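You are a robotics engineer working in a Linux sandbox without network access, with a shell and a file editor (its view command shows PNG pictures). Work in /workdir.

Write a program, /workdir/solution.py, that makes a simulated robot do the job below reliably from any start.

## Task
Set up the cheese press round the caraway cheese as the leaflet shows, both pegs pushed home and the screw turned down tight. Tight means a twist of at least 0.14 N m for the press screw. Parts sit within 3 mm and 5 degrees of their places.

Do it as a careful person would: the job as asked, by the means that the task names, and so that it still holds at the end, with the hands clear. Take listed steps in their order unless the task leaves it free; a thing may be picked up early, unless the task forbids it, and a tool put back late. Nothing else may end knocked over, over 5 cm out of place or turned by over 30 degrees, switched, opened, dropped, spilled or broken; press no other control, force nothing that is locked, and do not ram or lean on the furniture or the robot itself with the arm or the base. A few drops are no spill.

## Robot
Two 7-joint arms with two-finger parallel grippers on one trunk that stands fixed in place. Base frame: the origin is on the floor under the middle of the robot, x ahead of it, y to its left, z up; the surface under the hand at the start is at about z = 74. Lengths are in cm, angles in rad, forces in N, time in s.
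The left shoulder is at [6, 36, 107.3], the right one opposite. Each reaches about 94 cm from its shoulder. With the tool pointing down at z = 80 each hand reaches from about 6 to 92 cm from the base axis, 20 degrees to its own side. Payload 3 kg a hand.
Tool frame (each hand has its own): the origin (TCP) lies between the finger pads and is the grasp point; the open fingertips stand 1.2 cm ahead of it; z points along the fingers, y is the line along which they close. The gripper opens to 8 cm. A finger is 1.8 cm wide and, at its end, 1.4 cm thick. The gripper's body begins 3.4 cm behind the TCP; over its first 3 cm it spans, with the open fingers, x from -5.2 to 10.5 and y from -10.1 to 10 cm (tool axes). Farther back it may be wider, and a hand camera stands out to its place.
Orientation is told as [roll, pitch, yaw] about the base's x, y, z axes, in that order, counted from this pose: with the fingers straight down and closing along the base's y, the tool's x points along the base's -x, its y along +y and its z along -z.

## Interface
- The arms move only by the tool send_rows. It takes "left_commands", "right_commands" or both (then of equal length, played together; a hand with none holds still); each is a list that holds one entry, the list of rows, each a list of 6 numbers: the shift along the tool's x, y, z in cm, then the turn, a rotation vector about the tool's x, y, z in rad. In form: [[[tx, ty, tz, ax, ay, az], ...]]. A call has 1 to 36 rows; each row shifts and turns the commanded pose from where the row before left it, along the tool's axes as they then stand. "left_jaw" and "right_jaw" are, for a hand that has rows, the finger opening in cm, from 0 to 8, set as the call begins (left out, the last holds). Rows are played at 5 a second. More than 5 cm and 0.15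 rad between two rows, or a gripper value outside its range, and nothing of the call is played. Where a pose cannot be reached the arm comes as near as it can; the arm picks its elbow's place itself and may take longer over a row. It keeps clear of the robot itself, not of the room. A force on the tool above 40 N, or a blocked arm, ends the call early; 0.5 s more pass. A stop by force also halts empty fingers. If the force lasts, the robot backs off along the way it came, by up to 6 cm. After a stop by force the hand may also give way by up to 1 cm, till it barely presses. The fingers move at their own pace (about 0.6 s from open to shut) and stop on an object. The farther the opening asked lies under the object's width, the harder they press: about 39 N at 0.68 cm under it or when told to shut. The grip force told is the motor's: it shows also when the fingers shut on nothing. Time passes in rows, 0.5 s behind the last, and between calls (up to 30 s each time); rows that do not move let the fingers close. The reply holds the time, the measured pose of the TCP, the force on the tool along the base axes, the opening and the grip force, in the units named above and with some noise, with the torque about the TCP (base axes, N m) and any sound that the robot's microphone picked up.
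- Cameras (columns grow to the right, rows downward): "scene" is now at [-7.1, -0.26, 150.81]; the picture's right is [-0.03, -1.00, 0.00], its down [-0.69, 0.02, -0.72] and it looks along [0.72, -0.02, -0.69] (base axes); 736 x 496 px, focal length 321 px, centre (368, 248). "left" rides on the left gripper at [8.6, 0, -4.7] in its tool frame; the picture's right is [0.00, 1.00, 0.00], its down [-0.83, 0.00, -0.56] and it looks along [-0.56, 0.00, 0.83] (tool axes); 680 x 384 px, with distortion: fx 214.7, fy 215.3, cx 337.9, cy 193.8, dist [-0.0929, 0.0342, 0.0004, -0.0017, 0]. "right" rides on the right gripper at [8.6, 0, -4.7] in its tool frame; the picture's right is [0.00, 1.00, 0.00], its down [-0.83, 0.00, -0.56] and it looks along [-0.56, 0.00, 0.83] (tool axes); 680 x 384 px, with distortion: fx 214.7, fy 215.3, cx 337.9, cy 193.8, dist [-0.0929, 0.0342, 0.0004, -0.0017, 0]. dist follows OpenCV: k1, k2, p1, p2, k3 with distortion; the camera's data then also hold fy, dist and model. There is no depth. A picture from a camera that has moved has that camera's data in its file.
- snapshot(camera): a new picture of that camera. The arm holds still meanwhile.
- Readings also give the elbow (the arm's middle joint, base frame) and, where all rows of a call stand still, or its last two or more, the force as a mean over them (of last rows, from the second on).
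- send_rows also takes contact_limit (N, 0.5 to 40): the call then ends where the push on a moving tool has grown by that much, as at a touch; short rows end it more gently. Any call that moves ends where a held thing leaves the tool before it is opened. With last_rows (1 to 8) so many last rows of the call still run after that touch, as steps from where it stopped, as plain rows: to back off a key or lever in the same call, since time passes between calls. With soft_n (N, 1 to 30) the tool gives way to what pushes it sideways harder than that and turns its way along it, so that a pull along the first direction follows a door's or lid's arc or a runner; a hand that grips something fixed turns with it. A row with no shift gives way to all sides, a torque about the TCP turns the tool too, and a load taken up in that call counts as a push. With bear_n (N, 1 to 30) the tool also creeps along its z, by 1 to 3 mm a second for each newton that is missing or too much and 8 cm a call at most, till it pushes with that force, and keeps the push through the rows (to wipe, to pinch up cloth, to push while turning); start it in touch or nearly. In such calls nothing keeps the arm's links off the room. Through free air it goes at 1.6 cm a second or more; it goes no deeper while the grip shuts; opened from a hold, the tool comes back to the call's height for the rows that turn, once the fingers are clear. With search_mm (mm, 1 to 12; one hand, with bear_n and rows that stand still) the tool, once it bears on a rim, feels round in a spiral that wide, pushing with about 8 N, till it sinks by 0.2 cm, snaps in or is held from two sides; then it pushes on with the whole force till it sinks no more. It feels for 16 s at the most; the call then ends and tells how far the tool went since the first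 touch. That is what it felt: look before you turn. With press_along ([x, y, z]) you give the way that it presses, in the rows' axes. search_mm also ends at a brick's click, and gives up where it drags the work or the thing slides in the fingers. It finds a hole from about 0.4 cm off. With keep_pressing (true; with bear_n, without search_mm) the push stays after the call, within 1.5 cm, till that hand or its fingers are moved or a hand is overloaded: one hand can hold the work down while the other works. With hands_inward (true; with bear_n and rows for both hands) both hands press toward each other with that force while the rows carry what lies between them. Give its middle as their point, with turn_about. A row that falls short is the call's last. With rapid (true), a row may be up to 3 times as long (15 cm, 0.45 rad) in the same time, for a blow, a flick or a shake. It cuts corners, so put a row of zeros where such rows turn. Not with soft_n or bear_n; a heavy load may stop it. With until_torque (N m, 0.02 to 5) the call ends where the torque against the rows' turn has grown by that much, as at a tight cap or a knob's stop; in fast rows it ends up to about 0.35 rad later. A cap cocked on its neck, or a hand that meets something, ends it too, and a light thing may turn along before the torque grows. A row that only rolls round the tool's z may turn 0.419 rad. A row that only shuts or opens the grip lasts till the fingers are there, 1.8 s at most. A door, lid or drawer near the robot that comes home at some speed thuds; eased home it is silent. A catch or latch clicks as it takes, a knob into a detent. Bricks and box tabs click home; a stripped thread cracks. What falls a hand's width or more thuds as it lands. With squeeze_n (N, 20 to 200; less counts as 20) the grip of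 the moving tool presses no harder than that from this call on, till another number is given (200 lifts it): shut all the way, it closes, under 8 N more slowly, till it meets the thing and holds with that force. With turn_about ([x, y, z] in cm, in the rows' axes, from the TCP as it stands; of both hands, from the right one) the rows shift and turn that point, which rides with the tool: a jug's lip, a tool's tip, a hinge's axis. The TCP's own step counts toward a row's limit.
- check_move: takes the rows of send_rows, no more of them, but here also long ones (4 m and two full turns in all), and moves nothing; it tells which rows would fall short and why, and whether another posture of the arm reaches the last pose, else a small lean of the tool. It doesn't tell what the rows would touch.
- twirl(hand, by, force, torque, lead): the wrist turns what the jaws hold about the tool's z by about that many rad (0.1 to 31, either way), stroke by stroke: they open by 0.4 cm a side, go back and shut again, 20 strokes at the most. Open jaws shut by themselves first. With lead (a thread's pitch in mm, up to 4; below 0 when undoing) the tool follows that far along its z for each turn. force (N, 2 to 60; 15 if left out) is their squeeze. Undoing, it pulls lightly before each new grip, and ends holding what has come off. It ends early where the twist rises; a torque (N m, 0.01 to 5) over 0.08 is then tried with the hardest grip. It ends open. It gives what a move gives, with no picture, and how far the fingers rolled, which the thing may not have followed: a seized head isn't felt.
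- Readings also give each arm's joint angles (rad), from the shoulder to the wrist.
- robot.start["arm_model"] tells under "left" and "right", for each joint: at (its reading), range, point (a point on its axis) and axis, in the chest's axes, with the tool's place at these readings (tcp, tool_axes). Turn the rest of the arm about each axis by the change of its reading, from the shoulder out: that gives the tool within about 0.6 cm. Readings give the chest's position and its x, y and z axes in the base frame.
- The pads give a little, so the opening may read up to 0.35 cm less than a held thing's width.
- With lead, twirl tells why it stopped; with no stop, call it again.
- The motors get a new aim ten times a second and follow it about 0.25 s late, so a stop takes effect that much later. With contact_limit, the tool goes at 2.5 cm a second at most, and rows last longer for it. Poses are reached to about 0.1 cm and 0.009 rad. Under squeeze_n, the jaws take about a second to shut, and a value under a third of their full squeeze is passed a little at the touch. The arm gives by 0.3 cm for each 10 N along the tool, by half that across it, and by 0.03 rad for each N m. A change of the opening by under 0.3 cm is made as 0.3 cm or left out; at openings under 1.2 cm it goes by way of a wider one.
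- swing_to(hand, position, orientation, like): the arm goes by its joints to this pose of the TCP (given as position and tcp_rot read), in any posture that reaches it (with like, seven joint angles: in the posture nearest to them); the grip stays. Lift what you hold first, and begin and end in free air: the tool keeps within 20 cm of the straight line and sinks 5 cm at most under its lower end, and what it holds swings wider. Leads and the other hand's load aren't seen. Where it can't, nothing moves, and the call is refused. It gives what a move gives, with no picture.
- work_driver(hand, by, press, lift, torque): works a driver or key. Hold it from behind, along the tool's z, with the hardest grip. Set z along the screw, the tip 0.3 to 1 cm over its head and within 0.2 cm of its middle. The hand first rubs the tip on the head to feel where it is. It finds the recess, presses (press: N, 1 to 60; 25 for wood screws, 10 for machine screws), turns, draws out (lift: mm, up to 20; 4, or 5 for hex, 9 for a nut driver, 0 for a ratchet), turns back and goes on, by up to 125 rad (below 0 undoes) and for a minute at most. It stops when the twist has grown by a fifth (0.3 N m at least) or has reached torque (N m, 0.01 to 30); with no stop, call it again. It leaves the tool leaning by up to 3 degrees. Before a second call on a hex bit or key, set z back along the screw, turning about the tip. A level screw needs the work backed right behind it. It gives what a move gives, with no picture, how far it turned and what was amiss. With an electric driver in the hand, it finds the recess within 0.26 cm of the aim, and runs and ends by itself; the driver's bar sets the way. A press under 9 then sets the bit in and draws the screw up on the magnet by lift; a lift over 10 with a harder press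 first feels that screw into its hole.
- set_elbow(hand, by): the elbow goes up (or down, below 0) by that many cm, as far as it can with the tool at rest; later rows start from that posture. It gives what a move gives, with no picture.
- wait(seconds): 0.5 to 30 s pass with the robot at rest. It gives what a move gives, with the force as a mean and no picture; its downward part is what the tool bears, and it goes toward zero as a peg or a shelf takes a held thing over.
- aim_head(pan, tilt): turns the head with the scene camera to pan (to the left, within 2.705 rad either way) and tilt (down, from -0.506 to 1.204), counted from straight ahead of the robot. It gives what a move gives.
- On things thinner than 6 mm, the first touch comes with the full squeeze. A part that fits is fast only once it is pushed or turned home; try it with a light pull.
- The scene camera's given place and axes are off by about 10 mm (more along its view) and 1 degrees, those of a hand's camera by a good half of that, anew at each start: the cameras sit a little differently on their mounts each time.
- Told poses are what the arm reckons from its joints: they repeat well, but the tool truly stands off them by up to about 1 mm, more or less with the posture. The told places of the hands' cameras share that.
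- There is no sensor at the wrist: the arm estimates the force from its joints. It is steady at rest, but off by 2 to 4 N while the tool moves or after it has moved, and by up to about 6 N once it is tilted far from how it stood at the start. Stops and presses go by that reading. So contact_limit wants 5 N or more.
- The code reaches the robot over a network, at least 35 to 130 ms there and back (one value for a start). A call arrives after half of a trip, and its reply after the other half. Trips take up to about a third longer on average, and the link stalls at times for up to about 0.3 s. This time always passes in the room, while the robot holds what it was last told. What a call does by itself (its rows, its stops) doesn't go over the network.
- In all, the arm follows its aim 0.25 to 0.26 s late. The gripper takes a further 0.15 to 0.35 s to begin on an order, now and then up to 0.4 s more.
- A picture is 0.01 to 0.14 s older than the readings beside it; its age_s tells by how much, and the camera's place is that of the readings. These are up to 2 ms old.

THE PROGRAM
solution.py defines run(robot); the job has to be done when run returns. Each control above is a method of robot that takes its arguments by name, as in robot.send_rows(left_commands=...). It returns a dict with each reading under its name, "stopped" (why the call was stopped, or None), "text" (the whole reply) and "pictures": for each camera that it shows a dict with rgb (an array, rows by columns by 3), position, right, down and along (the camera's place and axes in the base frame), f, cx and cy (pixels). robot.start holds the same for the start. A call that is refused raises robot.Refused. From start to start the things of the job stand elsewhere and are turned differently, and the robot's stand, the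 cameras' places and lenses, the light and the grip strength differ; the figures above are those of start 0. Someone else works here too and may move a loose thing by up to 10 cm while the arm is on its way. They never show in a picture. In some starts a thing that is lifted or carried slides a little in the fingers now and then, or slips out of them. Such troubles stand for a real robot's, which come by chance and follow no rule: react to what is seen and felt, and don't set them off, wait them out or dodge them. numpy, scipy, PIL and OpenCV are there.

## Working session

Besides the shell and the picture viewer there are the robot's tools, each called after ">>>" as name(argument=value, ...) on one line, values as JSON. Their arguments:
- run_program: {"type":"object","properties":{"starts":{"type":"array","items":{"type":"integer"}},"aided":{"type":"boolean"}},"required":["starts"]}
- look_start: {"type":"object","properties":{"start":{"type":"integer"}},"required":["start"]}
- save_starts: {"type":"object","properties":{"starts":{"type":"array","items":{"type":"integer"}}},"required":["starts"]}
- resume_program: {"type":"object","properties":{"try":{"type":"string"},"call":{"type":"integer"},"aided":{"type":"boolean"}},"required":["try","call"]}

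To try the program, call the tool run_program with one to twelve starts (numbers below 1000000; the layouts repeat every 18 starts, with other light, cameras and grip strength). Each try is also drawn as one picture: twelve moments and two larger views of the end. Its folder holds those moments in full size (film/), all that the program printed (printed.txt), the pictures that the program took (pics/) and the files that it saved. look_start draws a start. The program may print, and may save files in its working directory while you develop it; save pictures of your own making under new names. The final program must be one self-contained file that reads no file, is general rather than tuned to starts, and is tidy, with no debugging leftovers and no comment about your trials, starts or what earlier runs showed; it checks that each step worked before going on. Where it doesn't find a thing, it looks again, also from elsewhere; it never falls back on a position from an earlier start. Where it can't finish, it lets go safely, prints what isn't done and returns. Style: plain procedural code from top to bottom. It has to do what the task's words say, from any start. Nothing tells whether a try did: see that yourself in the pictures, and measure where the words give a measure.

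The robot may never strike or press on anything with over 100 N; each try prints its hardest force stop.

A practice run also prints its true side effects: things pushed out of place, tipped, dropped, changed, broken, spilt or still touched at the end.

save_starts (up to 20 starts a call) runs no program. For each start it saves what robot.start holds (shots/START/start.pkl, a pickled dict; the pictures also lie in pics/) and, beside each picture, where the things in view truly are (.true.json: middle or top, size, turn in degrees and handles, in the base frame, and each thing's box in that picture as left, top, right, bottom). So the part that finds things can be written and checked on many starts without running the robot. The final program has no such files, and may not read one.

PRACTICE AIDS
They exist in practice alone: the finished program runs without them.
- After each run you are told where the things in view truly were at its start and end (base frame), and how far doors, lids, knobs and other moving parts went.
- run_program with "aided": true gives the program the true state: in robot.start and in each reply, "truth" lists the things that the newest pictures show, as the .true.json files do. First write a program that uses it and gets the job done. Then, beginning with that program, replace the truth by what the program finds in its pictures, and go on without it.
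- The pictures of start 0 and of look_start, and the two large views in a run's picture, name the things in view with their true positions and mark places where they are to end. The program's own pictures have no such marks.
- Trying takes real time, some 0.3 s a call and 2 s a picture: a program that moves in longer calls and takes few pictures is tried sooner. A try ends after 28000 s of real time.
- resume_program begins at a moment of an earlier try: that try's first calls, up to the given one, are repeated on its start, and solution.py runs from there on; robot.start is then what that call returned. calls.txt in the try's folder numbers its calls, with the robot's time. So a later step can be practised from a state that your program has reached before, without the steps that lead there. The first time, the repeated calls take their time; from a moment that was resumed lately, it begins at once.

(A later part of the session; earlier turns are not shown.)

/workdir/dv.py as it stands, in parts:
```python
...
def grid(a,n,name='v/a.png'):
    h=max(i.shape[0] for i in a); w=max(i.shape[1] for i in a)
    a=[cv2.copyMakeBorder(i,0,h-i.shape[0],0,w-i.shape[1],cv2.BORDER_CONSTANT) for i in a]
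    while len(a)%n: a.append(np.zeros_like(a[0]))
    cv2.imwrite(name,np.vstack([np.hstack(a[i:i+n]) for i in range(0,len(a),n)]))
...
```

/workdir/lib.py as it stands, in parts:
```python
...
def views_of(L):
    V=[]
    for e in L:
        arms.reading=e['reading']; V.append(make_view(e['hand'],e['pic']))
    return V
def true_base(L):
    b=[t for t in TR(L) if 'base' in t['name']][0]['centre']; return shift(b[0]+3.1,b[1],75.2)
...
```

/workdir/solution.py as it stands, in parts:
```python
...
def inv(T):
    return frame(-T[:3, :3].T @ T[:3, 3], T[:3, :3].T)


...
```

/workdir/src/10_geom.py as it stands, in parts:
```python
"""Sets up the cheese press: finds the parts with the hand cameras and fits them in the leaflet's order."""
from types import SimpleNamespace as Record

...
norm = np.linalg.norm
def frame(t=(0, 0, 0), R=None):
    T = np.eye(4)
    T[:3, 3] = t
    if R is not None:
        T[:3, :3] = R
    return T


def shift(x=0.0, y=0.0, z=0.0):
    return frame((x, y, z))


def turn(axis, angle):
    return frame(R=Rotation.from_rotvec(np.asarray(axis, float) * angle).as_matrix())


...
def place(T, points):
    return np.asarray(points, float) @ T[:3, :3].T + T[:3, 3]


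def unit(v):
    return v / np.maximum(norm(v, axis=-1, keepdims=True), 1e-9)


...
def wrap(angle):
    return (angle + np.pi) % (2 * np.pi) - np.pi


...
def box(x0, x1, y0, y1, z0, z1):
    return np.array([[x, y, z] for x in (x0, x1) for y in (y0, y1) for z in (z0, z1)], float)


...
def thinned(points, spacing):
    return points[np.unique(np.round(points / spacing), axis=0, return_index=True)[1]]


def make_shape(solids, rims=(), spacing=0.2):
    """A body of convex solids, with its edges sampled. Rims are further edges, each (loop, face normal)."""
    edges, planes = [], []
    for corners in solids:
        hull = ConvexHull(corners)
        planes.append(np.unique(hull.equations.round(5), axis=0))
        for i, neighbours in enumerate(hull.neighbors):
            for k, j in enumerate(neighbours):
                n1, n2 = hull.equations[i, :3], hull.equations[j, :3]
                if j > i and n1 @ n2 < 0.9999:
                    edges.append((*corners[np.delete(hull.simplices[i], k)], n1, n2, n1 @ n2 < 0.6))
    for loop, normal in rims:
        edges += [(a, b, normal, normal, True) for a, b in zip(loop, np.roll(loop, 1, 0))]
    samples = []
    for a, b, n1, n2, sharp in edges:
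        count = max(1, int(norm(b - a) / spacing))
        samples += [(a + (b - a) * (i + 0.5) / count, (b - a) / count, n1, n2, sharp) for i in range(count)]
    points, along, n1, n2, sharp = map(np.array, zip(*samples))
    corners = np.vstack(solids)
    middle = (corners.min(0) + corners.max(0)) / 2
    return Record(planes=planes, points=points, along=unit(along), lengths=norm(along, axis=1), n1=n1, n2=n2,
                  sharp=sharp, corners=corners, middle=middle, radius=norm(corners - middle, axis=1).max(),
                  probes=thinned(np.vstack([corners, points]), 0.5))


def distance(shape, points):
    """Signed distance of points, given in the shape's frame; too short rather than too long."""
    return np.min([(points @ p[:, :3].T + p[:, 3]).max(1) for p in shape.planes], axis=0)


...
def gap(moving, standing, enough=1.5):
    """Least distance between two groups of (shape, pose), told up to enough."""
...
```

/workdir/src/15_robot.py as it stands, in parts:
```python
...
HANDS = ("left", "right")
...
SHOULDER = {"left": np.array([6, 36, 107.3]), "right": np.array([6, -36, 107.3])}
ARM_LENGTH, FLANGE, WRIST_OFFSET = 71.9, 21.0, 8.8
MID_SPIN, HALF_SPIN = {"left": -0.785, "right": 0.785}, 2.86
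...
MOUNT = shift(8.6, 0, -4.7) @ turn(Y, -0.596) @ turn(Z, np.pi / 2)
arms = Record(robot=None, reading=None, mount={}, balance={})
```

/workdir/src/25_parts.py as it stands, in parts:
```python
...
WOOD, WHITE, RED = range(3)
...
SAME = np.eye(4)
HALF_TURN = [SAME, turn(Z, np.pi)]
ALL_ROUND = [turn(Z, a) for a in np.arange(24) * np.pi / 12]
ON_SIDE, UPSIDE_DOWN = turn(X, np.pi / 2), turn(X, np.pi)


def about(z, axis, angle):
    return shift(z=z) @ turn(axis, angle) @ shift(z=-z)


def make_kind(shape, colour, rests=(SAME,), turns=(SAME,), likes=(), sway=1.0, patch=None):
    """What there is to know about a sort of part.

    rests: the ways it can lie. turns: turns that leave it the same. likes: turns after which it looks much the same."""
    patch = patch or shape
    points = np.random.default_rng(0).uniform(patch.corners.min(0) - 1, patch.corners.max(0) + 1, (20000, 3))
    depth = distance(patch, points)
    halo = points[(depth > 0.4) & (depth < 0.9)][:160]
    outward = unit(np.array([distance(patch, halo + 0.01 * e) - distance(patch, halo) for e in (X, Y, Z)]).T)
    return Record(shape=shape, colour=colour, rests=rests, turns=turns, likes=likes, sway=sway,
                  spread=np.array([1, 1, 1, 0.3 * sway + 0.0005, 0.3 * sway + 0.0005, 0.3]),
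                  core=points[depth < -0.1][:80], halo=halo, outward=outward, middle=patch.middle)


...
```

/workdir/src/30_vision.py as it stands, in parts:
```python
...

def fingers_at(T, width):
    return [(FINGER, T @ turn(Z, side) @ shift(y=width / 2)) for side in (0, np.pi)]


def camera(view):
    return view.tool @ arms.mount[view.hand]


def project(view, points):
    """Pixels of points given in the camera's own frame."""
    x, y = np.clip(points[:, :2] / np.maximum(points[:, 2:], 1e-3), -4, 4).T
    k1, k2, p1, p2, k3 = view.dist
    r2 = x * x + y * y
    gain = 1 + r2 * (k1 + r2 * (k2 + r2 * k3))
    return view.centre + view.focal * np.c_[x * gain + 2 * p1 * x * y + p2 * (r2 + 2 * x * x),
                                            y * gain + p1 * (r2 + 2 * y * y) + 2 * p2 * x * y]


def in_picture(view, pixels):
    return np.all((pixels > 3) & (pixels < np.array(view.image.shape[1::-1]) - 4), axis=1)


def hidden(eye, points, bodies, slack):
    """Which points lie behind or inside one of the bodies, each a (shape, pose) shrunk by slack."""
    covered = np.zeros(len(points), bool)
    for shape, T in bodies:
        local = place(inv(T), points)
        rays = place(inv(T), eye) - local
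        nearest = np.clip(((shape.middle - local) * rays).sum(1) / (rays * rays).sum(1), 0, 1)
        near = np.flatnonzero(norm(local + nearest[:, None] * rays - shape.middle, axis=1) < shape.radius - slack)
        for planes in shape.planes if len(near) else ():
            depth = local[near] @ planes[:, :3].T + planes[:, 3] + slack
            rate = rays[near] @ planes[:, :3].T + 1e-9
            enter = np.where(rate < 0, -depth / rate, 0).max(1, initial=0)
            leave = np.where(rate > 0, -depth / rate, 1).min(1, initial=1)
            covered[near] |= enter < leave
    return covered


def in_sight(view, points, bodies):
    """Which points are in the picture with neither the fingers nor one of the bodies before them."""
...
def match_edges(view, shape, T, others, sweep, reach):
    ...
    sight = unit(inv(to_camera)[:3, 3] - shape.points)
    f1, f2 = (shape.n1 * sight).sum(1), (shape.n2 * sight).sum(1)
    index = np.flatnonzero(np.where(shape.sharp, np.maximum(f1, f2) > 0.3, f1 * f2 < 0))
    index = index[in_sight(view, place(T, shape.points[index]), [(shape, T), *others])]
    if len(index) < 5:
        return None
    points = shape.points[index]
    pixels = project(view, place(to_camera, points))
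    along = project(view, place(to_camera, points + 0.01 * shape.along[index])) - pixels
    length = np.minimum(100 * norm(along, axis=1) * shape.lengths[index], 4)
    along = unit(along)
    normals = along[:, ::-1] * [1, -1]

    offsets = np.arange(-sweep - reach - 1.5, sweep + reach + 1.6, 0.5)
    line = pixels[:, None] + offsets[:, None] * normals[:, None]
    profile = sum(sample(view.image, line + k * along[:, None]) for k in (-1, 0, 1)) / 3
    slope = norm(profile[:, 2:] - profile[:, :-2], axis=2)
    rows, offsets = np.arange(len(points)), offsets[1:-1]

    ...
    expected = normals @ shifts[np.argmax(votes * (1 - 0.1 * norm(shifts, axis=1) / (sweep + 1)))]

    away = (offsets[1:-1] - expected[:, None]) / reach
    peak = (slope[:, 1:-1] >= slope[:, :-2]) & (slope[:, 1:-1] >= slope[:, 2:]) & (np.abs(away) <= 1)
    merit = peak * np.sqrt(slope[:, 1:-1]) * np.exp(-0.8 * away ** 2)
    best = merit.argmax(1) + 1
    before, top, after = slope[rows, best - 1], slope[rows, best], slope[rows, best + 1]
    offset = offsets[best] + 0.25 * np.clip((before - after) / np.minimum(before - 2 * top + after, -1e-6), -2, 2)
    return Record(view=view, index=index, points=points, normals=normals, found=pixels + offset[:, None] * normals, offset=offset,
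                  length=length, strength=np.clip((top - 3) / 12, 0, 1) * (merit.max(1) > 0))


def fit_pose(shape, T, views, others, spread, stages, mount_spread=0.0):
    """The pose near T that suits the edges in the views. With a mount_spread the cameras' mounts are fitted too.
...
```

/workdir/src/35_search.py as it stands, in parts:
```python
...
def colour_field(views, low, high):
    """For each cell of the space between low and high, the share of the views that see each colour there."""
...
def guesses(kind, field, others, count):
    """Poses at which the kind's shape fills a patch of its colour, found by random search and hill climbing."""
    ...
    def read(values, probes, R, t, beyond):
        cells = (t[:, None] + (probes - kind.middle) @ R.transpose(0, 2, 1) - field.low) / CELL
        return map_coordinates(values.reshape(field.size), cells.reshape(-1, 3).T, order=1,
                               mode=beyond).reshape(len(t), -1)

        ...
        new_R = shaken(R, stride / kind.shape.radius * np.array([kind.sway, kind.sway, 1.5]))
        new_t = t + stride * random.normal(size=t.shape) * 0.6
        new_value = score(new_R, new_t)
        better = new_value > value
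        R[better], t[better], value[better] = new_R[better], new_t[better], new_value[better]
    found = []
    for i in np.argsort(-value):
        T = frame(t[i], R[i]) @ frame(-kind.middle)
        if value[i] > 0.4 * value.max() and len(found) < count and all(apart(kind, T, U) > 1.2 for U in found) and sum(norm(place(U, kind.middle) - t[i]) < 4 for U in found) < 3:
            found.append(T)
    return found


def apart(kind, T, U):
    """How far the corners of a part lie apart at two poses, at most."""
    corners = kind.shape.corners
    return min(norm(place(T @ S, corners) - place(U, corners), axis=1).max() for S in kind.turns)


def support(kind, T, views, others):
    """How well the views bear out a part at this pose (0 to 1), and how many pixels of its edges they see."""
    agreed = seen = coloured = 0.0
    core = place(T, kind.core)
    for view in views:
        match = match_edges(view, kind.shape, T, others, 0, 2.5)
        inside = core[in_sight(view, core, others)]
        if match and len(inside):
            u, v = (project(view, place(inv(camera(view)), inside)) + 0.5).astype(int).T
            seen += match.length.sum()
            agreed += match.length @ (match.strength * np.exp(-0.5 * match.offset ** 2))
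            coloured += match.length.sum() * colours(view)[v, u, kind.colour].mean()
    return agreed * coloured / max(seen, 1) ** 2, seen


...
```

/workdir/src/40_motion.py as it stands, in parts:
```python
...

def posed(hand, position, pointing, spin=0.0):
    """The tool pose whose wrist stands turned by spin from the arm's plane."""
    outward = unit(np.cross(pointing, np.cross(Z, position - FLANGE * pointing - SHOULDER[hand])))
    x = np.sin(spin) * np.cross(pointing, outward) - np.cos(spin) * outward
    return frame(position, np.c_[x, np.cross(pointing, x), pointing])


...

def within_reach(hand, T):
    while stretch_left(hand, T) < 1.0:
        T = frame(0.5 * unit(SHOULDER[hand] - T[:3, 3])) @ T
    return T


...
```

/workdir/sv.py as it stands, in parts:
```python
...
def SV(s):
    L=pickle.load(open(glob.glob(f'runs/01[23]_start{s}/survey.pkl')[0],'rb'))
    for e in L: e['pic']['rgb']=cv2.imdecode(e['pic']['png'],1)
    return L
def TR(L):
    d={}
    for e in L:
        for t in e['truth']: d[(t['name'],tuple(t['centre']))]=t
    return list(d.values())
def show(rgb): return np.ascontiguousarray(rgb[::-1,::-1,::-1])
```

```bash
cd /workdir && cat lib.py sv.py dv.py /tmp/rec.py t_search.py t_cal.py
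```

```text
# development only: load the program's sources
import glob,time,sys
for _f in sorted(glob.glob('src/[0-9]*.py')): exec(compile(open(_f).read(),_f,'exec'))
from sv import *
def views_of(L):
    V=[]
    for e in L:
        arms.reading=e['reading']; V.append(make_view(e['hand'],e['pic']))
    return V
def true_base(L):
    b=[t for t in TR(L) if 'base' in t['name']][0]['centre']; return shift(b[0]+3.1,b[1],75.2)
def overlay(v,bodies,s=2,others=(),crop=None):
    im=U(np.ascontiguousarray(np.clip(v.image,0,255).astype(np.uint8)[:,:,::-1]),s); P=[]
    for i,(sh,T) in enumerate(bodies):
        m=match_edges(v,sh,T,[*bodies[:i],*bodies[i+1:],*others],0,1)
        if m:
            px=m.found-m.offset[:,None]*m.normals; P.append(px)
            for q in px: cv2.circle(im,tuple(np.round(((q+.5)*s-.5)*8).astype(int)),4,(255,255,0),-1,cv2.LINE_AA,3)
    if crop:
        c=project(v,place(inv(camera(v))@bodies[0][1],[bodies[0][0].middle]))[0]*s
        im=cv2.getRectSubPix(im,(crop,crop),(float(c[0]),float(c[1])))
    return np.ascontiguousarray(im[::-1,::-1])
# development only: load the recorded surveys
import pickle,glob,cv2,numpy as np
from dv import U,grid,lab
def SV(s):
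    L=pickle.load(open(glob.glob(f'runs/01[23]_start{s}/survey.pkl')[0],'rb'))
    for e in L: e['pic']['rgb']=cv2.imdecode(e['pic']['png'],1)
    return L
def TR(L):
    d={}
    for e in L:
        for t in e['truth']: d[(t['name'],tuple(t['centre']))]=t
    return list(d.values())
def show(rgb): return np.ascontiguousarray(rgb[::-1,::-1,::-1])
import cv2,pickle,numpy as np,glob
from scipy.spatial.transform import Rotation as Rot
def LD(run,n): return pickle.load(open(glob.glob(f'runs/{run:03d}_*')[0]+f'/{n}.pkl','rb'))
def PIC(r): return list(r['pictures'].values())[0]
def IM(r,flip=True):
    im=PIC(r)['rgb'][:,:,::-1]
    return np.ascontiguousarray(im[::-1,::-1] if flip else im)
def U(im,s): return cv2.resize(im,None,fx=s,fy=s,interpolation=cv2.INTER_CUBIC)
def grid(a,n,name='v/a.png'):
    h=max(i.shape[0] for i in a); w=max(i.shape[1] for i in a)
    a=[cv2.copyMakeBorder(i,0,h-i.shape[0],0,w-i.shape[1],cv2.BORDER_CONSTANT) for i in a]
    while len(a)%n: a.append(np.zeros_like(a[0]))
    cv2.imwrite(name,np.vstack([np.hstack(a[i:i+n]) for i in range(0,len(a),n)]))
def lab(im,t):
    im=im.copy(); cv2.putText(im,str(t),(3,14),0,0.5,(0,0,0),3); cv2.putText(im,str(t),(3,14),0,0.5,(0,255,255),1); return im
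import pickle
def view_pose(hand,target,az,lean,dist):
    a=heading(target-SHOULDER[hand])+az
    cam=frame(target)@turn(Z,a)@turn(Y,-lean)@DOWN@turn(Z,np.pi/2)@shift(0,0,-dist)
    return within_reach(hand,cam@inv(MOUNT))
def run(robot):
    arms.robot=robot; arms.reading=robot.start; log=[]
    def snap(h,tag):
        r=call('snapshot',camera=h); p=dict(r['pictures'][h]); ok,b=cv2.imencode('.png',p.pop('rgb')); p['png']=b
        log.append(dict(tag=tag,hand=h,pic=p,reading={k:v for k,v in arms.reading.items() if k not in('pictures','arm_model')},truth=r.get('truth')))
    b=[t for t in robot.start['truth'] if 'base' in t['name']][0]['centre']; B=shift(b[0]+3.1,b[1],75.2)
    for h in HANDS: move(h,shift(0,0,3)@tool(h),PARKED[h],step=4.5)
    for h,s in (('left',1),('right',-1)):
        move(h,shift(45,s*12,104)@DOWN,step=4.5); snap(h,'far')
        for y,az,lean,d in ((0,0,0.95,30),(0,-1.2*s,0.5,26),(0,0,0.25,24),(0,1.2*s,0.5,26),(24,1.0*s,0.5,28),(24,0,0.3,26),(24,-1.0*s,0.5,28)):
            g=view_pose(h,place(B,[-2 if y==0 else 1,y*s,3]),az,lean,d)
            ok=move(h,g,step=4.5); e=untwist(inv(g)@tool(h))
            snap(h,'base' if y==0 else 'half')
        move(h,PARKED[h],step=4.5)
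    pickle.dump(log,open('survey.pkl','wb'))
exec(open('lib.py').read())
from t_col import nominal
C=pickle.load(open('v/cal.pkl','rb'))
NM={'drain':'drain board','bar':'crossbar','lid':'pressing board'}
ims=[]; RES={}
for s in map(int,sys.argv[1:]) if len(sys.argv)>1 else range(18):
    L=SV(s); V=views_of(L); B,arms.mount=C[s]; N=nominal(true_base(L),L); t0=time.time()
    for h in HANDS:
        P=place(B,KINDS['base'].core); arms.balance[h]=BASE_COLOUR/np.median(np.vstack([sample(v.image,project(v,place(inv(camera(v)),P[in_sight(v,P,[])]))[None])[0] for v in V if v.hand==h and in_sight(v,P,[]).any()]),0)
    F=colour_field(V,B[:3,3]+[-35,-52,-1.2],B[:3,3]+[22,52,15]); t1=time.time()
    others=[(BASE,B),(BOARD,B),(TABLE,B)]; F0=colour_field(V,B[:3,3]+[-35,-52,-1.2],B[:3,3]+[30,52,0]); line=[]; RES[s]=[]
    for k in ['leaflet','pressing board','crossbar','drain board','cheese','post','post','cup','screw','peg','peg']:
        r=search(KINDS[k],F0 if k=='leaflet' else F,V,others); T,val=r.pose,r.support
        if T is None: line.append(k+' NONE'); continue
        tr=[apart(KINDS[k],T,q) for n,_,q in N if NM.get(n,n)==k]
        if k=='leaflet': line.append(f'leaf {val:.2f} '+str(untwist(inv(B)@T).round(1)[[0,1,2,5]]))
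        elif k in('screw','cup'):
            t=[t for t in TR(L) if k in t['name']][0]; e=norm(place(T,KINDS[k].shape.middle)-t['centre']); line.append(f"{k} {val:.2f} e{e:.2f} t{np.degrees(np.arccos(T[2,2])):.0f}/{t['tilt']}")
        else: line.append(f"{k[:5]} {val:.2f} e{min(tr):.2f}")
        others.append((KINDS[k].shape,T)); RES[s].append((k,T))
    pickle.dump(RES[s],open(f'v/res{s}.pkl','wb'))
    print(s,' | '.join(line),f'{t1-t0:.0f}s {time.time()-t1:.0f}s',flush=True)

exec(open('lib.py').read())
out={}; R=[]
for s in range(18):
    L=SV(s); V=views_of(L); B0=true_base(L); t=time.time()
    arms.mount={h:MOUNT for h in HANDS}
    B=B0@twist(np.array([.6,-.6,0,0,0,.03])); sp=np.array([2,2,2,.003,.003,.1])
    far=[v for v,e in zip(V,L) if e['tag']=='far']; near=[v for v,e in zip(V,L) if e['tag']!='half']
    B=fit_pose(BASE,B,far,[(BOARD,B)],sp,[(10,3),(3,2)],0.6)
    B=fit_pose(BASE,B,near,[(BOARD,B)],sp,[(14,3),(6,3),(0,3),(0,2),(0,2)],0.6)
    e=untwist(inv(B0)@B)
    pv=np.array([untwist(inv(B)@fit_pose(BASE,B,[v],[(BOARD,B)],np.array([1,1,1,.05,.05,.05]),[(0,2)])) for v in near])
    R.append((e,pv.std(0)))
    if len(sys.argv)>1: print(s,e[:3].round(2),e[3:].round(3),'view rms',pv.std(0).round(3),*[untwist(inv(MOUNT)@arms.mount[h]).round(2)[:3] for h in HANDS],round(time.time()-t,1))
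    out[s]=(B,dict(arms.mount))
pickle.dump(out,open('v/cal.pkl','wb'))
R=np.array(R); print('bias',R[:,0].mean(0).round(4),'sd',R[:,0].std(0).round(4),'\nview',R[:,1].mean(0).round(4))
```

```bash
cd /workdir && cat t_col.py | head -30; ls runs; ls start0/pics; python -c "
exec(open('lib.py').read())
L=SV(3)
grid([show(e['pic']['rgb']) for e in L][:16:2],2)
print(TR(L))
"
```

```text
exec(open('lib.py').read())
C=pickle.load(open('v/cal.pkl','rb'))
rng=np.random.default_rng(0)
def core(sh,d=0.15,n=300):
    p=rng.uniform(sh.corners.min(0),sh.corners.max(0),(20000,3)); return p[distance(sh,p)<-d][:n]
def nominal(B,L):
    T=[('base',BASE,B),('drain',DRAIN,B@shift(-7.5,23.5,.8)),('bar',BAR,B@shift(1,23.5,.8)),('lid',LID,B@shift(8.5,23.5,.8)),('cheese',CHEESE,B@shift(0,-19,0))]
    T+=[('post',POST,B@shift(8,y,0.1)) for y in(-16.5,-23)]+[('peg',PEG,B@shift(-6.5,y,1.6)@turn(Y,-np.pi/2)) for y in(-17,-24)]
    c=[t for t in TR(L) if 'cup' in t['name']][0]
    if c['tilt']==0: T.append(('cup',CUP,frame(np.array(c['centre'])-[0,0,1.5])))
    return T
if __name__=='__main__':
  D=[]
  for s in range(18):
    L=SV(s); V=views_of(L); B,arms.mount=C[s]; N=nominal(true_base(L),L); B=N[0][2]
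    for vi,v in enumerate(V):
        def add(name,P,oth):
            P=P[in_sight(v,P,oth)&(norm(P-camera(v)[:3,3],axis=1)<45)]
            if len(P)>5: D.append((s,vi,name,sample(v.image,project(v,place(inv(camera(v)),P))[None])[0]))
        allb=[(a,b) for _,a,b in N]
        for i,(n,sh,T) in enumerate(N): add(n,place(T,core(sh,0.2 if n=='peg' else 0.35)),allb[:i]+allb[i+1:]+[(BOARD,B)])
        add('board',place(B,rng.uniform([-14,-33,0.02],[12,33,0.03],(600,3))),[(a,b@shift(0,0,0)) for a,b in allb])
        add('table',place(B,rng.uniform([-35,-50,-1.1],[-17,50,-1.1],(400,3))),allb)
        add('table',place(B,rng.uniform([-15,-52,-1.1],[15,-46,-1.1],(100,3))),allb)
  pickle.dump(D,open('v/col.pkl','wb'))
002_start1
003_start12
004_start12
005_start12
006_start12
007_start12
008_start12
009_start12
010_start12
011_start12
012_start0
012_start1
012_start2
012_start3
012_start4
012_start5
012_start6
012_start7
012_start8
013_start10
013_start11
013_start12
013_start13
013_start14
013_start15
013_start16
013_start17
013_start9
000_left.json
000_left.png
000_right.json
000_right.png
000_scene.json
000_scene.png
[{'name': 'whey cup', 'centre': [65.0, -18.0, 76.7], 'size': [5.0, 5.0, 3.0], 'yaw': -90.0, 'tilt': 0, 'foot_top_z': [75.2, 78.2]}, {'name': 'drain board', 'centre': [56.4, 34.5, 76.6], 'size': [12.4, 7.9, 1.2], 'yaw': -90.0, 'tilt': 0, 'foot_top_z': [76.0, 77.2]}, {'name': 'press post', 'centre': [73.0, -5.5, 81.7], 'size': [2.4, 2.4, 12.8], 'yaw': -90.0, 'tilt': 0, 'foot_top_z': [75.3, 88.1]}, {'name': 'press post', 'centre': [73.0, -12.0, 81.7], 'size': [2.4, 2.4, 12.8], 'yaw': -90.0, 'tilt': 0, 'foot_top_z': [75.3, 88.1]}, {'name': 'caraway cheese', 'centre': [65.0, -8.0, 76.9], 'size': [9.3, 5.6, 3.4], 'yaw': -90.0, 'tilt': 0, 'foot_top_z': [75.2, 78.6]},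 {'name': 'pressing board', 'centre': [73.5, 34.5, 76.6], 'size': [20.8, 5.8, 1.2], 'yaw': -90.0, 'tilt': 0, 'foot_top_z': [76.0, 77.2]}, {'name': 'press crossbar', 'centre': [66.0, 34.5, 76.9], 'size': [20.8, 3.6, 1.8], 'yaw': -90.0, 'tilt': 0, 'foot_top_z': [76.0, 77.8]}, {'name': 'press peg', 'centre': [55.5, -6.0, 76.8], 'size': [1.4, 1.4, 6.0], 'yaw': -90.0, 'tilt': 90, 'foot_top_z': [76.1, 77.5]}, {'name': 'press peg', 'centre': [55.5, -13.0, 76.8], 'size': [1.4, 1.4, 6.0], 'yaw': -90.0, 'tilt': 90, 'foot_top_z': [76.1, 77.5]}, {'name': 'press screw', 'centre': [75.0, -24.5, 76.4], 'size': [5.0, 2.4, 5.2], 'yaw': -3.0, 'tilt': 137, 'foot_top_z': [73.7, 79.1]}, {'name': 'cheese press base', 'centre': [61.9, 11.0, 78.2], 'size': [22.0, 13.4, 6.0], 'yaw': -90.0, 'tilt': 0, 'foot_top_z': [75.2, 81.2]}, {'name': 'dark work board', 'centre': [64.0, 11.0, 75.9], 'size': [70.0, 28.0, 3.8], 'yaw': -90.0, 'tilt': 0, 'foot_top_z': [74.0, 77.8]}, {'name': 'cheese press leaflet', 'centre': [90.4, 4.7, 87.3], 'size': [42.0, 19.3, 26.5], 'yaw': -90.0, 'tilt': 0, 'foot_top_z': [74.0, 100.5]}, {'name': 'work kitchen light switch', 'centre': [90.1, 61.0, 110.0], 'handles': [[89.8, 61.0, 111.7]], 'moves': 'turns', 'axis': [0.0, 1.0, 0.0], 'pivot': [90.3, 61.0, 110.0], 'now': 14.0, 'shut_open': [0.0, 14.0]}]
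```

View /workdir/v/a.png

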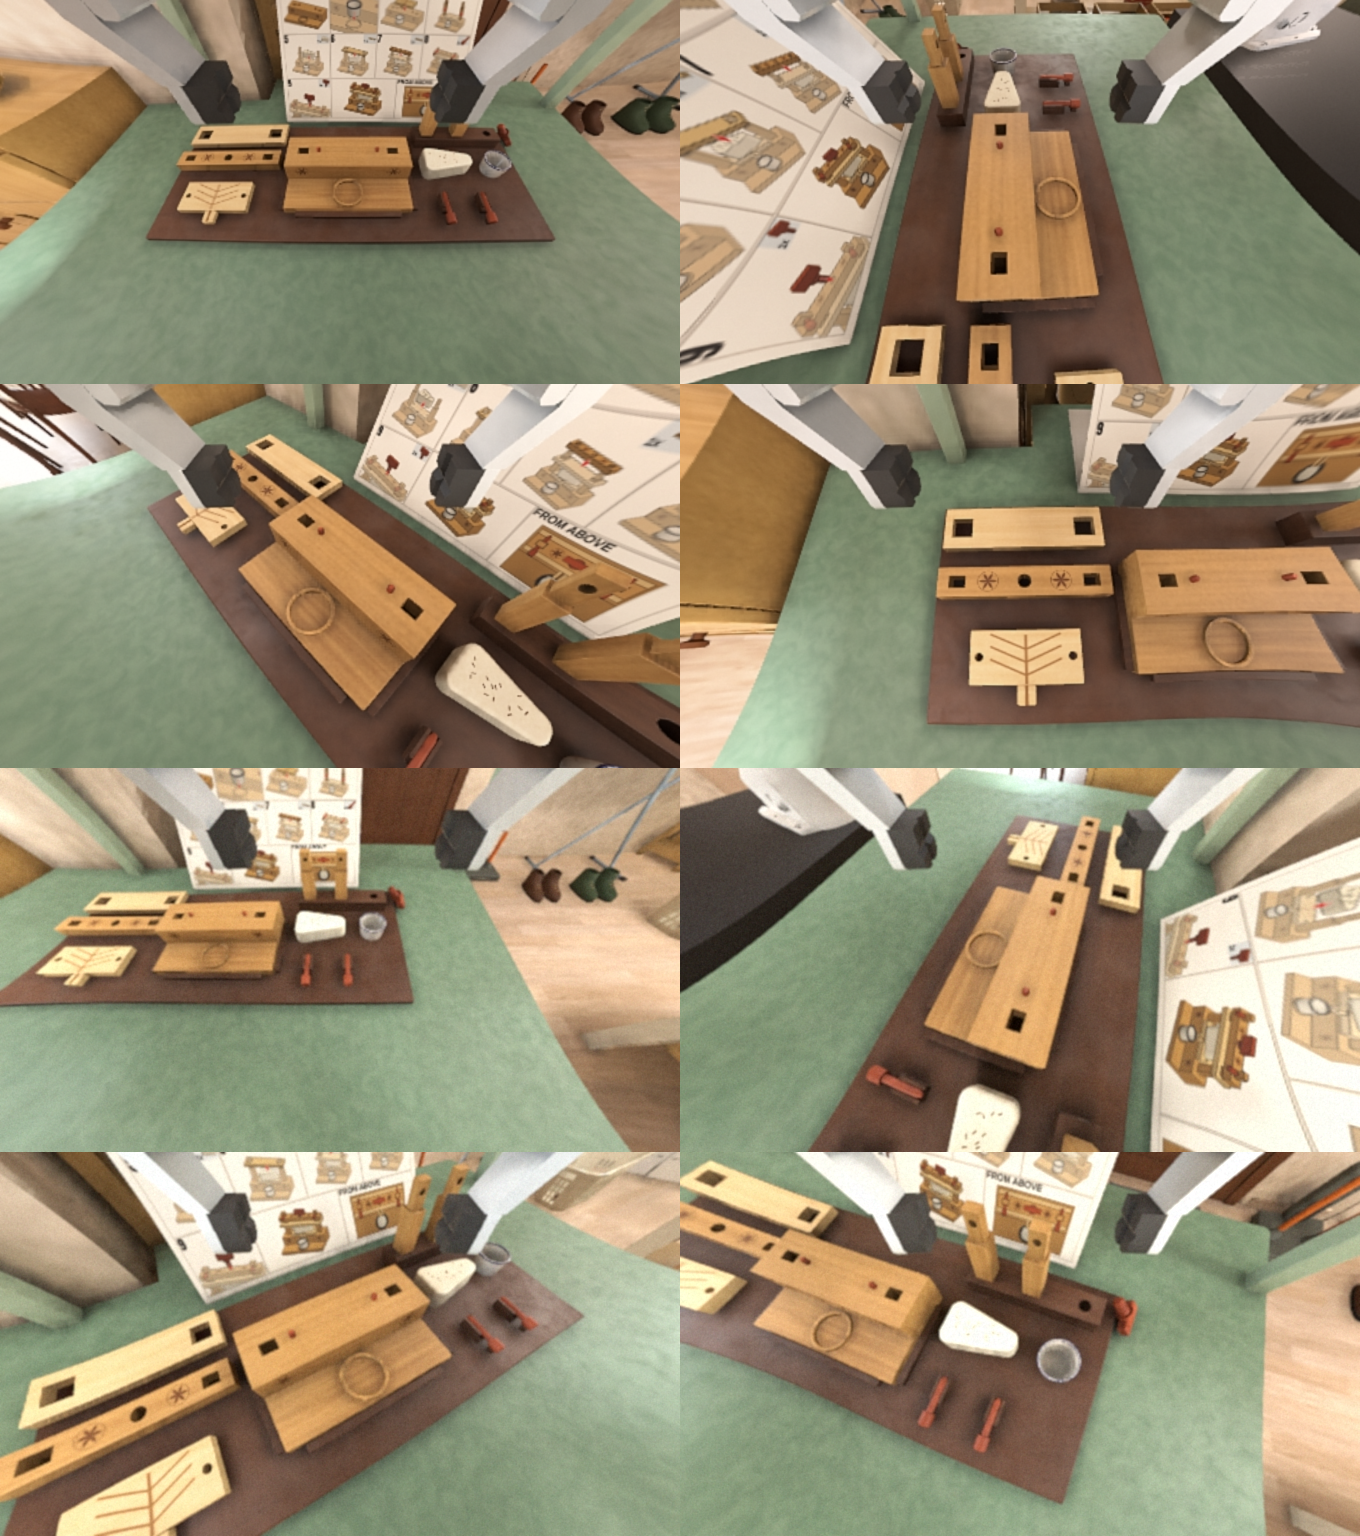

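```bash
cd /workdir && cat > t_base.py <<'EOF'
exec(open('lib.py').read())
for s in range(18):
    L=SV(s); V=views_of(L); B0=true_base(L); t=time.time()
    arms.mount={h:MOUNT for h in HANDS}; arms.balance={h:1 for h in HANDS}
    far=[v for v,e in zip(V,L) if e['tag']=='far']
    F=colour_field(far,[35,-45,74.5],[95,45,81.5]); t1=time.time()
    k=KINDS['base']; G=guesses(k,F,[(TABLE,shift(65,0,76))],7)
    out=[]
    for T in G:
        for like in HALF_TURN:
            arms.mount={h:MOUNT for h in HANDS}
            U=frame(place(T,k.middle))@like@frame(R=T[:3,:3])@frame(-k.middle); U[2,3]=75.2
            U=fit_pose(BASE,U,far,[(BOARD,U)],np.array([2,2,.5,.0005,.0005,.2]),[(14,3),(10,3),(3,2),(0,2)],0.6)
            out.append((support(k,U,far,[(BOARD,U)])[0],apart(k,U,B0)))
    out.sort(reverse=True)
    print(s,len(G),np.round(out[:4],2).tolist(),round(t1-t,1),round(time.time()-t1,1),flush=True)
EOF
export OMP_NUM_THREADS=1 OPENBLAS_NUM_THREADS=1; python t_base.py
```

```text
0 7 [[0.73, 0.59], [0.73, 0.61], [0.68, 29.22], [0.59, 28.01]] 0.3 1.3
1 7 [[0.59, 1.4], [0.28, 28.46], [0.26, 28.19], [0.25, 23.13]] 0.3 1.2
2 7 [[0.84, 0.38], [0.84, 0.36], [0.66, 1.36], [0.41, 26.97]] 0.3 1.2
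3 7 [[0.83, 0.96], [0.83, 1.04], [0.34, 26.31], [0.29, 26.61]] 0.3 1.2
4 7 [[0.82, 1.06], [0.33, 27.31], [0.32, 6.18], [0.31, 29.84]] 0.3 1.2
5 7 [[0.44, 2.49], [0.37, 26.43], [0.33, 2.98], [0.32, 6.36]] 0.3 1.2
6 7 [[0.77, 0.63], [0.77, 0.63], [0.77, 0.63], [0.52, 2.3]] 0.3 1.4
7 7 [[0.86, 0.53], [0.42, 2.06], [0.38, 26.82], [0.24, 26.29]] 0.3 1.5
8 7 [[0.81, 0.37], [0.81, 0.38], [0.4, 4.97], [0.36, 27.16]] 0.3 1.5
9 7 [[0.81, 0.79], [0.8, 0.74], [0.36, 26.86], [0.34, 28.14]] 0.3 1.4
10 7 [[0.87, 30.44], [0.87, 30.5], [0.86, 0.83], [0.86, 0.82]] 0.3 1.4
11 7 [[0.72, 0.78], [0.61, 1.06], [0.38, 2.62], [0.29, 27.34]] 0.3 1.5
12 7 [[0.76, 1.28], [0.76, 1.21], [0.76, 1.19], [0.37, 27.11]] 0.3 1.5
13 7 [[0.84, 0.51], [0.44, 2.81], [0.37, 27.52], [0.35, 3.43]] 0.3 1.4
14 7 [[0.82, 0.65], [0.82, 0.62], [0.82, 0.57], [0.7, 28.79]] 0.3 1.5
15 7 [[0.69, 0.7], [0.69, 0.7], [0.69, 0.72], [0.54, 2.95]] 0.3 1.4
16 7 [[0.86, 0.38], [0.86, 0.4], [0.85, 0.42], [0.55, 27.83]] 0.3 1.5
17 7 [[0.87, 0.64], [0.87, 0.61], [0.31, 26.93], [0.29, 28.53]] 0.3 1.5
```

```bash
cd /workdir && cat > t_lay.py <<'EOF'
exec(open('lib.py').read())
import json
C=pickle.load(open('v/cal.pkl','rb'))
for s in range(18):
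    B,_=C[s]; R=dict(pickle.load(open(f'v/res{s}.pkl','rb')))
    o=[f'{s} B{B[:2,3].round(0)}']
    for k in('cup','screw'):
        T=inv(B)@R[k]; o.append(f"{k} {place(T,KINDS[k].shape.middle).round(1)} z{T[:3,2].round(2)}"+(f" x{T[:3,0].round(2)}" if k=='screw' else ''))
    print(' '.join(o))
EOF
python t_lay.py
```

```text
0 B[65.  1.] cup [  0.  -28.9   1.6] z[-0.01 -0.05  1.  ] screw [ 10.4 -38.9   0.1] z[ 0.17 -0.96 -0.22] x[ 0.98  0.18 -0.02]
1 B[70.  1.] cup [  4.2 -36.5   0.7] z[ 0.05 -0.48  0.88] screw [  8.1 -30.    2.6] z[-0.03  0.02  1.  ] x[-1.   -0.   -0.03]
2 B[70. 11.] cup [  3.3 -36.7   1.1] z[ 0.04 -0.39  0.92] screw [ 10.8 -28.2   2.5] z[-0.01  0.01  1.  ] x[-0.73  0.68 -0.01]
3 B[65. 11.] cup [  0.1 -28.9   1.5] z[-0.01  0.01  1.  ] screw [ 10.2 -35.3   1. ] z[-0.02 -0.69 -0.73] x[ 1.   -0.05  0.02]
4 B[75. 11.] cup [  4.6 -39.2   0.4] z[-0.05  0.02  1.  ] screw [  1.1 -32.5   1.4] z[-0.99 -0.07 -0.15] x[ 0.1  -0.97 -0.22]
5 B[75. 11.] cup [  0.1 -29.    1.5] z[-0.01  0.01  1.  ] screw [  7.9 -41.9   1.5] z[ 0.04 -0.03 -1.  ] x[ 0.22 -0.97  0.04]
6 B[75.  1.] cup [  0.1 -29.    1.4] z[-0.07  0.02  1.  ] screw [ 10.4 -37.    0. ] z[ 0.78 -0.57 -0.26] x[ 0.58  0.81 -0.01]
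7 B[65. 16.] cup [  0.  -29.    1.6] z[-0.02  0.01  1.  ] screw [  7.  -37.3   0.3] z[-0.05 -0.97 -0.24] x[ 1.   -0.05 -0.01]
8 B[70.  6.] cup [  4.  -39.7   0.5] z[-0.02 -0.01  1.  ] screw [  8.1 -29.9   2.5] z[-0.06 -0.02  1.  ] x[-1.    0.   -0.06]
9 B[70.  6.] cup [  6.3 -38.9   0.2] z[-0.05  0.03  1.  ] screw [ 10.8 -27.7   2.3] z[0.05 0.08 1.  ] x[ 0.93 -0.37 -0.02]
10 B[75.  1.] cup [  8.1 -37.3   0.1] z[-0.05 -0.03  1.  ] screw [ -0.6 -38.   -0. ] z[ 0.6  -0.77 -0.21] x[0.79 0.61 0.02]
11 B[65. 11.] cup [  0.1 -28.9   1.6] z[-0.02  0.    1.  ] screw [  5.7 -38.9   0.2] z[ 0.97  0.08 -0.21] x[-0.08  1.    0.01]
12 B[65.  1.] cup [ -0.  -29.    1.6] z[-0.02  0.    1.  ] screw [  8.  -29.9   2.5] z[-0.02 -0.05  1.  ] x[1.   0.01 0.02]
13 B[70. 11.] cup [  0.1 -29.    1.6] z[-0.02 -0.01  1.  ] screw [  5.6 -37.    0. ] z[-0.9  -0.44  0.04] x[ 0.42 -0.88 -0.21]
14 B[65.  1.] cup [  2.3 -39.    0.3] z[-0.03  0.01  1.  ] screw [  0.2 -29.    1.3] z[-0.93  0.3  -0.2 ] x[-0.31 -0.95  0.04]
15 B[75.  6.] cup [  0.1 -29.    1.5] z[-0.06  0.03  1.  ] screw [  5.9 -37.7   0.2] z[-0.89 -0.44 -0.13] x[ 0.45 -0.87 -0.21]
16 B[70.  6.] cup [  0.  -29.    1.6] z[-0.01  0.    1.  ] screw [  6.1 -35.8   0.8] z[ 0.57 -0.66 -0.49] x[0.8  0.58 0.15]
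17 B[65. 11.] cup [  5.4 -37.7   0.2] z[-0.   -0.01  1.  ] screw [  8.2 -30.    2.4] z[-0.06  0.01  1.  ] x[-1.    0.01 -0.06]
```

```bash
cd /workdir && python - <<'EOF'
import re
def sub(f,a,b):
    s=open(f).read(); assert a in s,(f,a); open(f,'w').write(s.replace(a,b,1))

# ---- geometry: joined shapes
sub('src/10_geom.py','''    points, along, n1, n2, sharp = map(np.array, zip(*samples))
    corners = np.vstack(solids)
    middle = (corners.min(0) + corners.max(0)) / 2
    return Record(planes=planes, points=points, along=unit(along), lengths=norm(along, axis=1), n1=n1, n2=n2,
                  sharp=sharp, corners=corners, middle=middle, radius=norm(corners - middle, axis=1).max(),
                  probes=thinned(np.vstack([corners, points]), 0.5))
''','''    return shape_of(planes, np.vstack(solids), *map(np.array, zip(*samples)))


def shape_of(planes, corners, points, along, n1, n2, sharp):
    middle = (corners.min(0) + corners.max(0)) / 2
    return Record(planes=planes, corners=corners, points=points, along=along, n1=n1, n2=n2, sharp=sharp, middle=middle,
                  radius=norm(corners - middle, axis=1).max(), probes=thinned(np.vstack([corners, points]), 0.5))


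def joined(bodies):
    """One shape of several bodies, each a (shape, pose)."""
    parts = [(place(T, s.corners), place(T, s.points), *(v @ T[:3, :3].T for v in (s.along, s.n1, s.n2)), s.sharp)
             for s, T in bodies]
    return shape_of([p @ inv(T) for s, T in bodies for p in s.planes], *map(np.concatenate, zip(*parts)))
''')
sub('src/30_vision.py','''    along = project(view, place(to_camera, points + 0.01 * shape.along[index])) - pixels
    length = np.minimum(100 * norm(along, axis=1) * shape.lengths[index], 4)
''','''    along = project(view, place(to_camera, points + shape.along[index])) - pixels
    length = np.minimum(norm(along, axis=1), 4)
''')
sub('src/30_vision.py','''    return Record(view=view, index=index, points=points, normals=normals, found=pixels + offset[:, None] * normals, offset=offset,
                  length=length, strength=np.clip((top - 3) / 12, 0, 1) * (merit.max(1) > 0))''','''    return Record(view=view, points=points, normals=normals, found=pixels + offset[:, None] * normals, offset=offset,
                  length=length, strength=np.clip((top - 3) / 12, 0, 1) * (merit.max(1) > 0),
                  blur=np.maximum(1, 14 / place(to_camera, points)[:, 2]))''')
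sub('src/35_search.py','np.exp(-0.5 * match.offset ** 2)','np.exp(-0.5 * (match.offset / match.blur) ** 2)')
sub('src/35_search.py','''        if value[i] > 0.4 * value.max() and len(found) < count and all(apart(kind, T, U) > 1.2 for U in found) and sum(norm(place(U, kind.middle) - t[i]) < 4 for U in found) < 3:
            found.append(T)
    return found
''','''        crowded = sum(norm(place(U, kind.middle) - t[i]) < 4 for U in found) >= 3
        if value[i] > 0.4 * value.max() and not crowded and all(apart(kind, T, U) > 1.2 for U in found):
            found.append(T)
    return found[:count]
''')

# ---- reach for stacks of poses
s=open('src/40_motion.py').read()
a=s.index('def posed('); b=s.index('def within_reach')
s=s[:a]+'''def wrist_axes(hand, position, pointing):
    """The two directions across the tool: in the arm's plane, and out of it."""
    outward = unit(np.cross(pointing, np.cross(Z, position - FLANGE * pointing - SHOULDER[hand])))
    return outward, np.cross(pointing, outward)


def posed(hand, position, pointing, spin):
    """The tool pose whose wrist stands turned by spin from the arm's plane."""
    outward, across = wrist_axes(hand, position, pointing)
    x = np.sin(spin) * across - np.cos(spin) * outward
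    return frame(position, np.c_[x, np.cross(pointing, x), pointing])


def spin_of(hand, T):
    outward, across = wrist_axes(hand, T[..., :3, 3], T[..., :3, 2])
    spin = np.arctan2((T[..., :3, 0] * across).sum(-1), -(T[..., :3, 0] * outward).sum(-1))
    return MID_SPIN[hand] + wrap(spin - MID_SPIN[hand])


def stretch_left(hand, T):
    position, pointing = T[..., :3, 3], T[..., :3, 2]
    wrist = position - FLANGE * pointing - WRIST_OFFSET * wrist_axes(hand, position, pointing)[0]
    return ARM_LENGTH - norm(wrist - SHOULDER[hand], axis=-1)


def reach_margin(hand, T):
    """Room to the arm's limits, for one pose or many: cm of stretch, or tenths of a radian of wrist spin."""
    return np.minimum(stretch_left(hand, T), 10 * (HALF_SPIN - abs(spin_of(hand, T) - MID_SPIN[hand])))


'''+s[b:]
open('src/40_motion.py','w').write(s)

# ---- grips
s=open('src/25_parts.py').read()
a=s.index('def make_kind(')
s=s[:a]+'''def fingers_at(T, width):
    return [(FINGER, T @ turn(Z, side) @ shift(y=width / 2)) for side in (0, np.pi)]


def hand_at(T, width):
    return [(PALM, T), *fingers_at(T, width)]


def make_grips(shape, sites, most_lean):
    """Tool poses in a part's frame. A site is a point, the axis along which the fingers close, the width and a cost."""
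    grips = []
    for point, closing, width, cost in sites:
        outline = np.vstack([place(T, body.corners) for body, T in hand_at(SAME, width + PLAY)])
        for lean, side, (x, z) in product(np.radians(range(-most_lean, most_lean + 1, 10)), HALF_TURN, PAD_SPOTS):
            T = frame(point, np.c_[np.cross(Z, closing), closing, -Z]) @ turn(Y, lean) @ side @ shift(-x, 0, -z)
            if gap(hand_at(T, width + PLAY), [(shape, SAME)], 0.5) > 0.3:
                grips.append(Record(pose=T, closing=closing, width=width, outline=place(T, outline),
                                    cost=cost + 0.8 * x * x + 0.6 * z * z))
    return grips


def make_kind(shape, colour, sites=(), rests=(SAME,), turns=(SAME,), likes=(), sway=1.0, patch=None):
    """What there is to know about a sort of part.

    rests: the ways it can lie. turns: turns that leave it the same. likes: turns after which it looks much the same."""
    patch = patch or shape
    points = np.random.default_rng(0).uniform(patch.corners.min(0) - 1, patch.corners.max(0) + 1, (20000, 3))
    depth = distance(patch, points)
    halo = points[(depth > 0.4) & (depth < 0.9)][:160]
    outward = unit(np.array([distance(patch, halo + 0.01 * e) - distance(patch, halo) for e in (X, Y, Z)]).T)
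    return Record(shape=shape, colour=colour, rests=rests, turns=turns, likes=likes, sway=sway,
                  grips=make_grips(shape, sites, 40 if len(rests) == 1 and rests[0] is SAME else 170),
                  spread=np.array([1, 1, 1, 0.3 * sway + 0.0005, 0.3 * sway + 0.0005, 0.3]),
                  core=points[depth < -0.1][:80], halo=halo, outward=outward, middle=patch.middle)


KINDS = {
    "base": make_kind(BASE, WOOD, sway=0),
    "leaflet": make_kind(LEAFLET, WHITE, sway=0, patch=make_shape([box(0.2, 1.4, -21, 21, 0, 0.8)])),
    "cup": make_kind(CUP, WHITE, [((0, 0, 2.5), Y, 5.0, 0)], [SAME, SAME, ON_SIDE, UPSIDE_DOWN], ALL_ROUND,
                     [about(1.5, axis, a) for axis in (X, Y) for a in (-0.6, 0.6, np.pi)]),
    "drain board": make_kind(DRAIN, WOOD, [((0, y, 1.0), X, 5.78, 0) for y in (-2.5, 2.5)], likes=[turn(Z, np.pi)]),
    "post": make_kind(POST, WOOD, [((0, 0, 11.2), Y, 1.74, 0), ((0, 0, 11.2), X, 1.26, 0.3),
                                   ((0, 0, 7.8), Y, 2.34, 0), ((0, 0, 7.8), X, 2.34, 0)],
                      [SAME, ON_SIDE, turn(Y, np.pi / 2)], HALF_TURN,
                      [about(5.8, X, np.pi)] + [turn(Z, a * np.pi / 4) for a in (1, 2, 3)]),
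    "cheese": make_kind(CHEESE, WHITE, [((0, 0.5, 2.2), X, 5.0, 0)]),
    "pressing board": make_kind(LID, WOOD, [((0, 0, 1.0), X, 5.78, 0)], turns=HALF_TURN),
    "crossbar": make_kind(BAR, WOOD, [((0, 0, 1.2), X, 3.58, 0)], turns=HALF_TURN),
    "peg": make_kind(PEG, RED, [((0, 0, 5.3), Y, 1.39, 0)], [ON_SIDE], ALL_ROUND, [about(3, X, np.pi)]),
    "screw": make_kind(SCREW, RED, [((0, 0, 4.3), Y, 1.4, 0), ((0, 0, 4.2), X, 5.0, 0.3), ((0, 0, 1.3), X, 1.4, 0.5)],
                       [SAME, turn(X, 1.8), UPSIDE_DOWN], HALF_TURN),
}

CELL = 0.45
'''
s=s.replace('''

def about(z''','''PLAY = 1.4
PAD_SPOTS = [(x, z) for x in (0, -0.5, 0.5) for z in (0, 0.45, 0.75)]


def about(z''',1).replace('turn(X, np.pi)\nPLAY','turn(X, np.pi)\nPLAY')
open('src/25_parts.py','w').write(s)
sub('src/30_vision.py','''def fingers_at(T, width):
    return [(FINGER, T @ turn(Z, side) @ shift(y=width / 2)) for side in (0, np.pi)]


''','')
sub('src/10_geom.py','from types import','from itertools import product\nfrom types import')
EOF
sed -n 1,22p src/25_parts.py; export OMP_NUM_THREADS=1 OPENBLAS_NUM_THREADS=1; time python -c "
exec(open('lib.py').read())
print({k:len(v.grips) for k,v in KINDS.items()})"
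```

```text
# Colours as they look when the base's wood is balanced to BASE_COLOUR. The last group is the background.
WOOD, WHITE, RED = range(3)
BASE_COLOUR = np.array([180, 132, 80])
PALETTE = [[(175, 130, 82), (124, 86, 47), (212, 175, 124), (205, 190, 135), (84, 60, 32)],
           [(215, 200, 175), (235, 232, 225), (114, 108, 107), (95, 87, 77)],
           [(138, 81, 66), (135, 66, 46), (90, 40, 28)],
           [(70, 48, 35), (89, 69, 59), (105, 88, 82), (120, 135, 110), (70, 84, 62), (28, 22, 18)]]

SAME = np.eye(4)
HALF_TURN = [SAME, turn(Z, np.pi)]
ALL_ROUND = [turn(Z, a) for a in np.arange(24) * np.pi / 12]
ON_SIDE, UPSIDE_DOWN = turn(X, np.pi / 2), turn(X, np.pi)
PLAY = 1.4
PAD_SPOTS = [(x, z) for x in (0, -0.5, 0.5) for z in (0, 0.45, 0.75)]


def about(z, axis, angle):
    return shift(z=z) @ turn(axis, angle) @ shift(z=-z)


def fingers_at(T, width):
{'base': 0, 'leaflet': 0, 'cup': 594, 'drain board': 194, 'post': 1322, 'cheese': 134, 'pressing board': 134, 'crossbar': 124, 'peg': 478, 'screw': 826}
real	0m2.848s
user	0m2.691s
sys	0m0.096s
```

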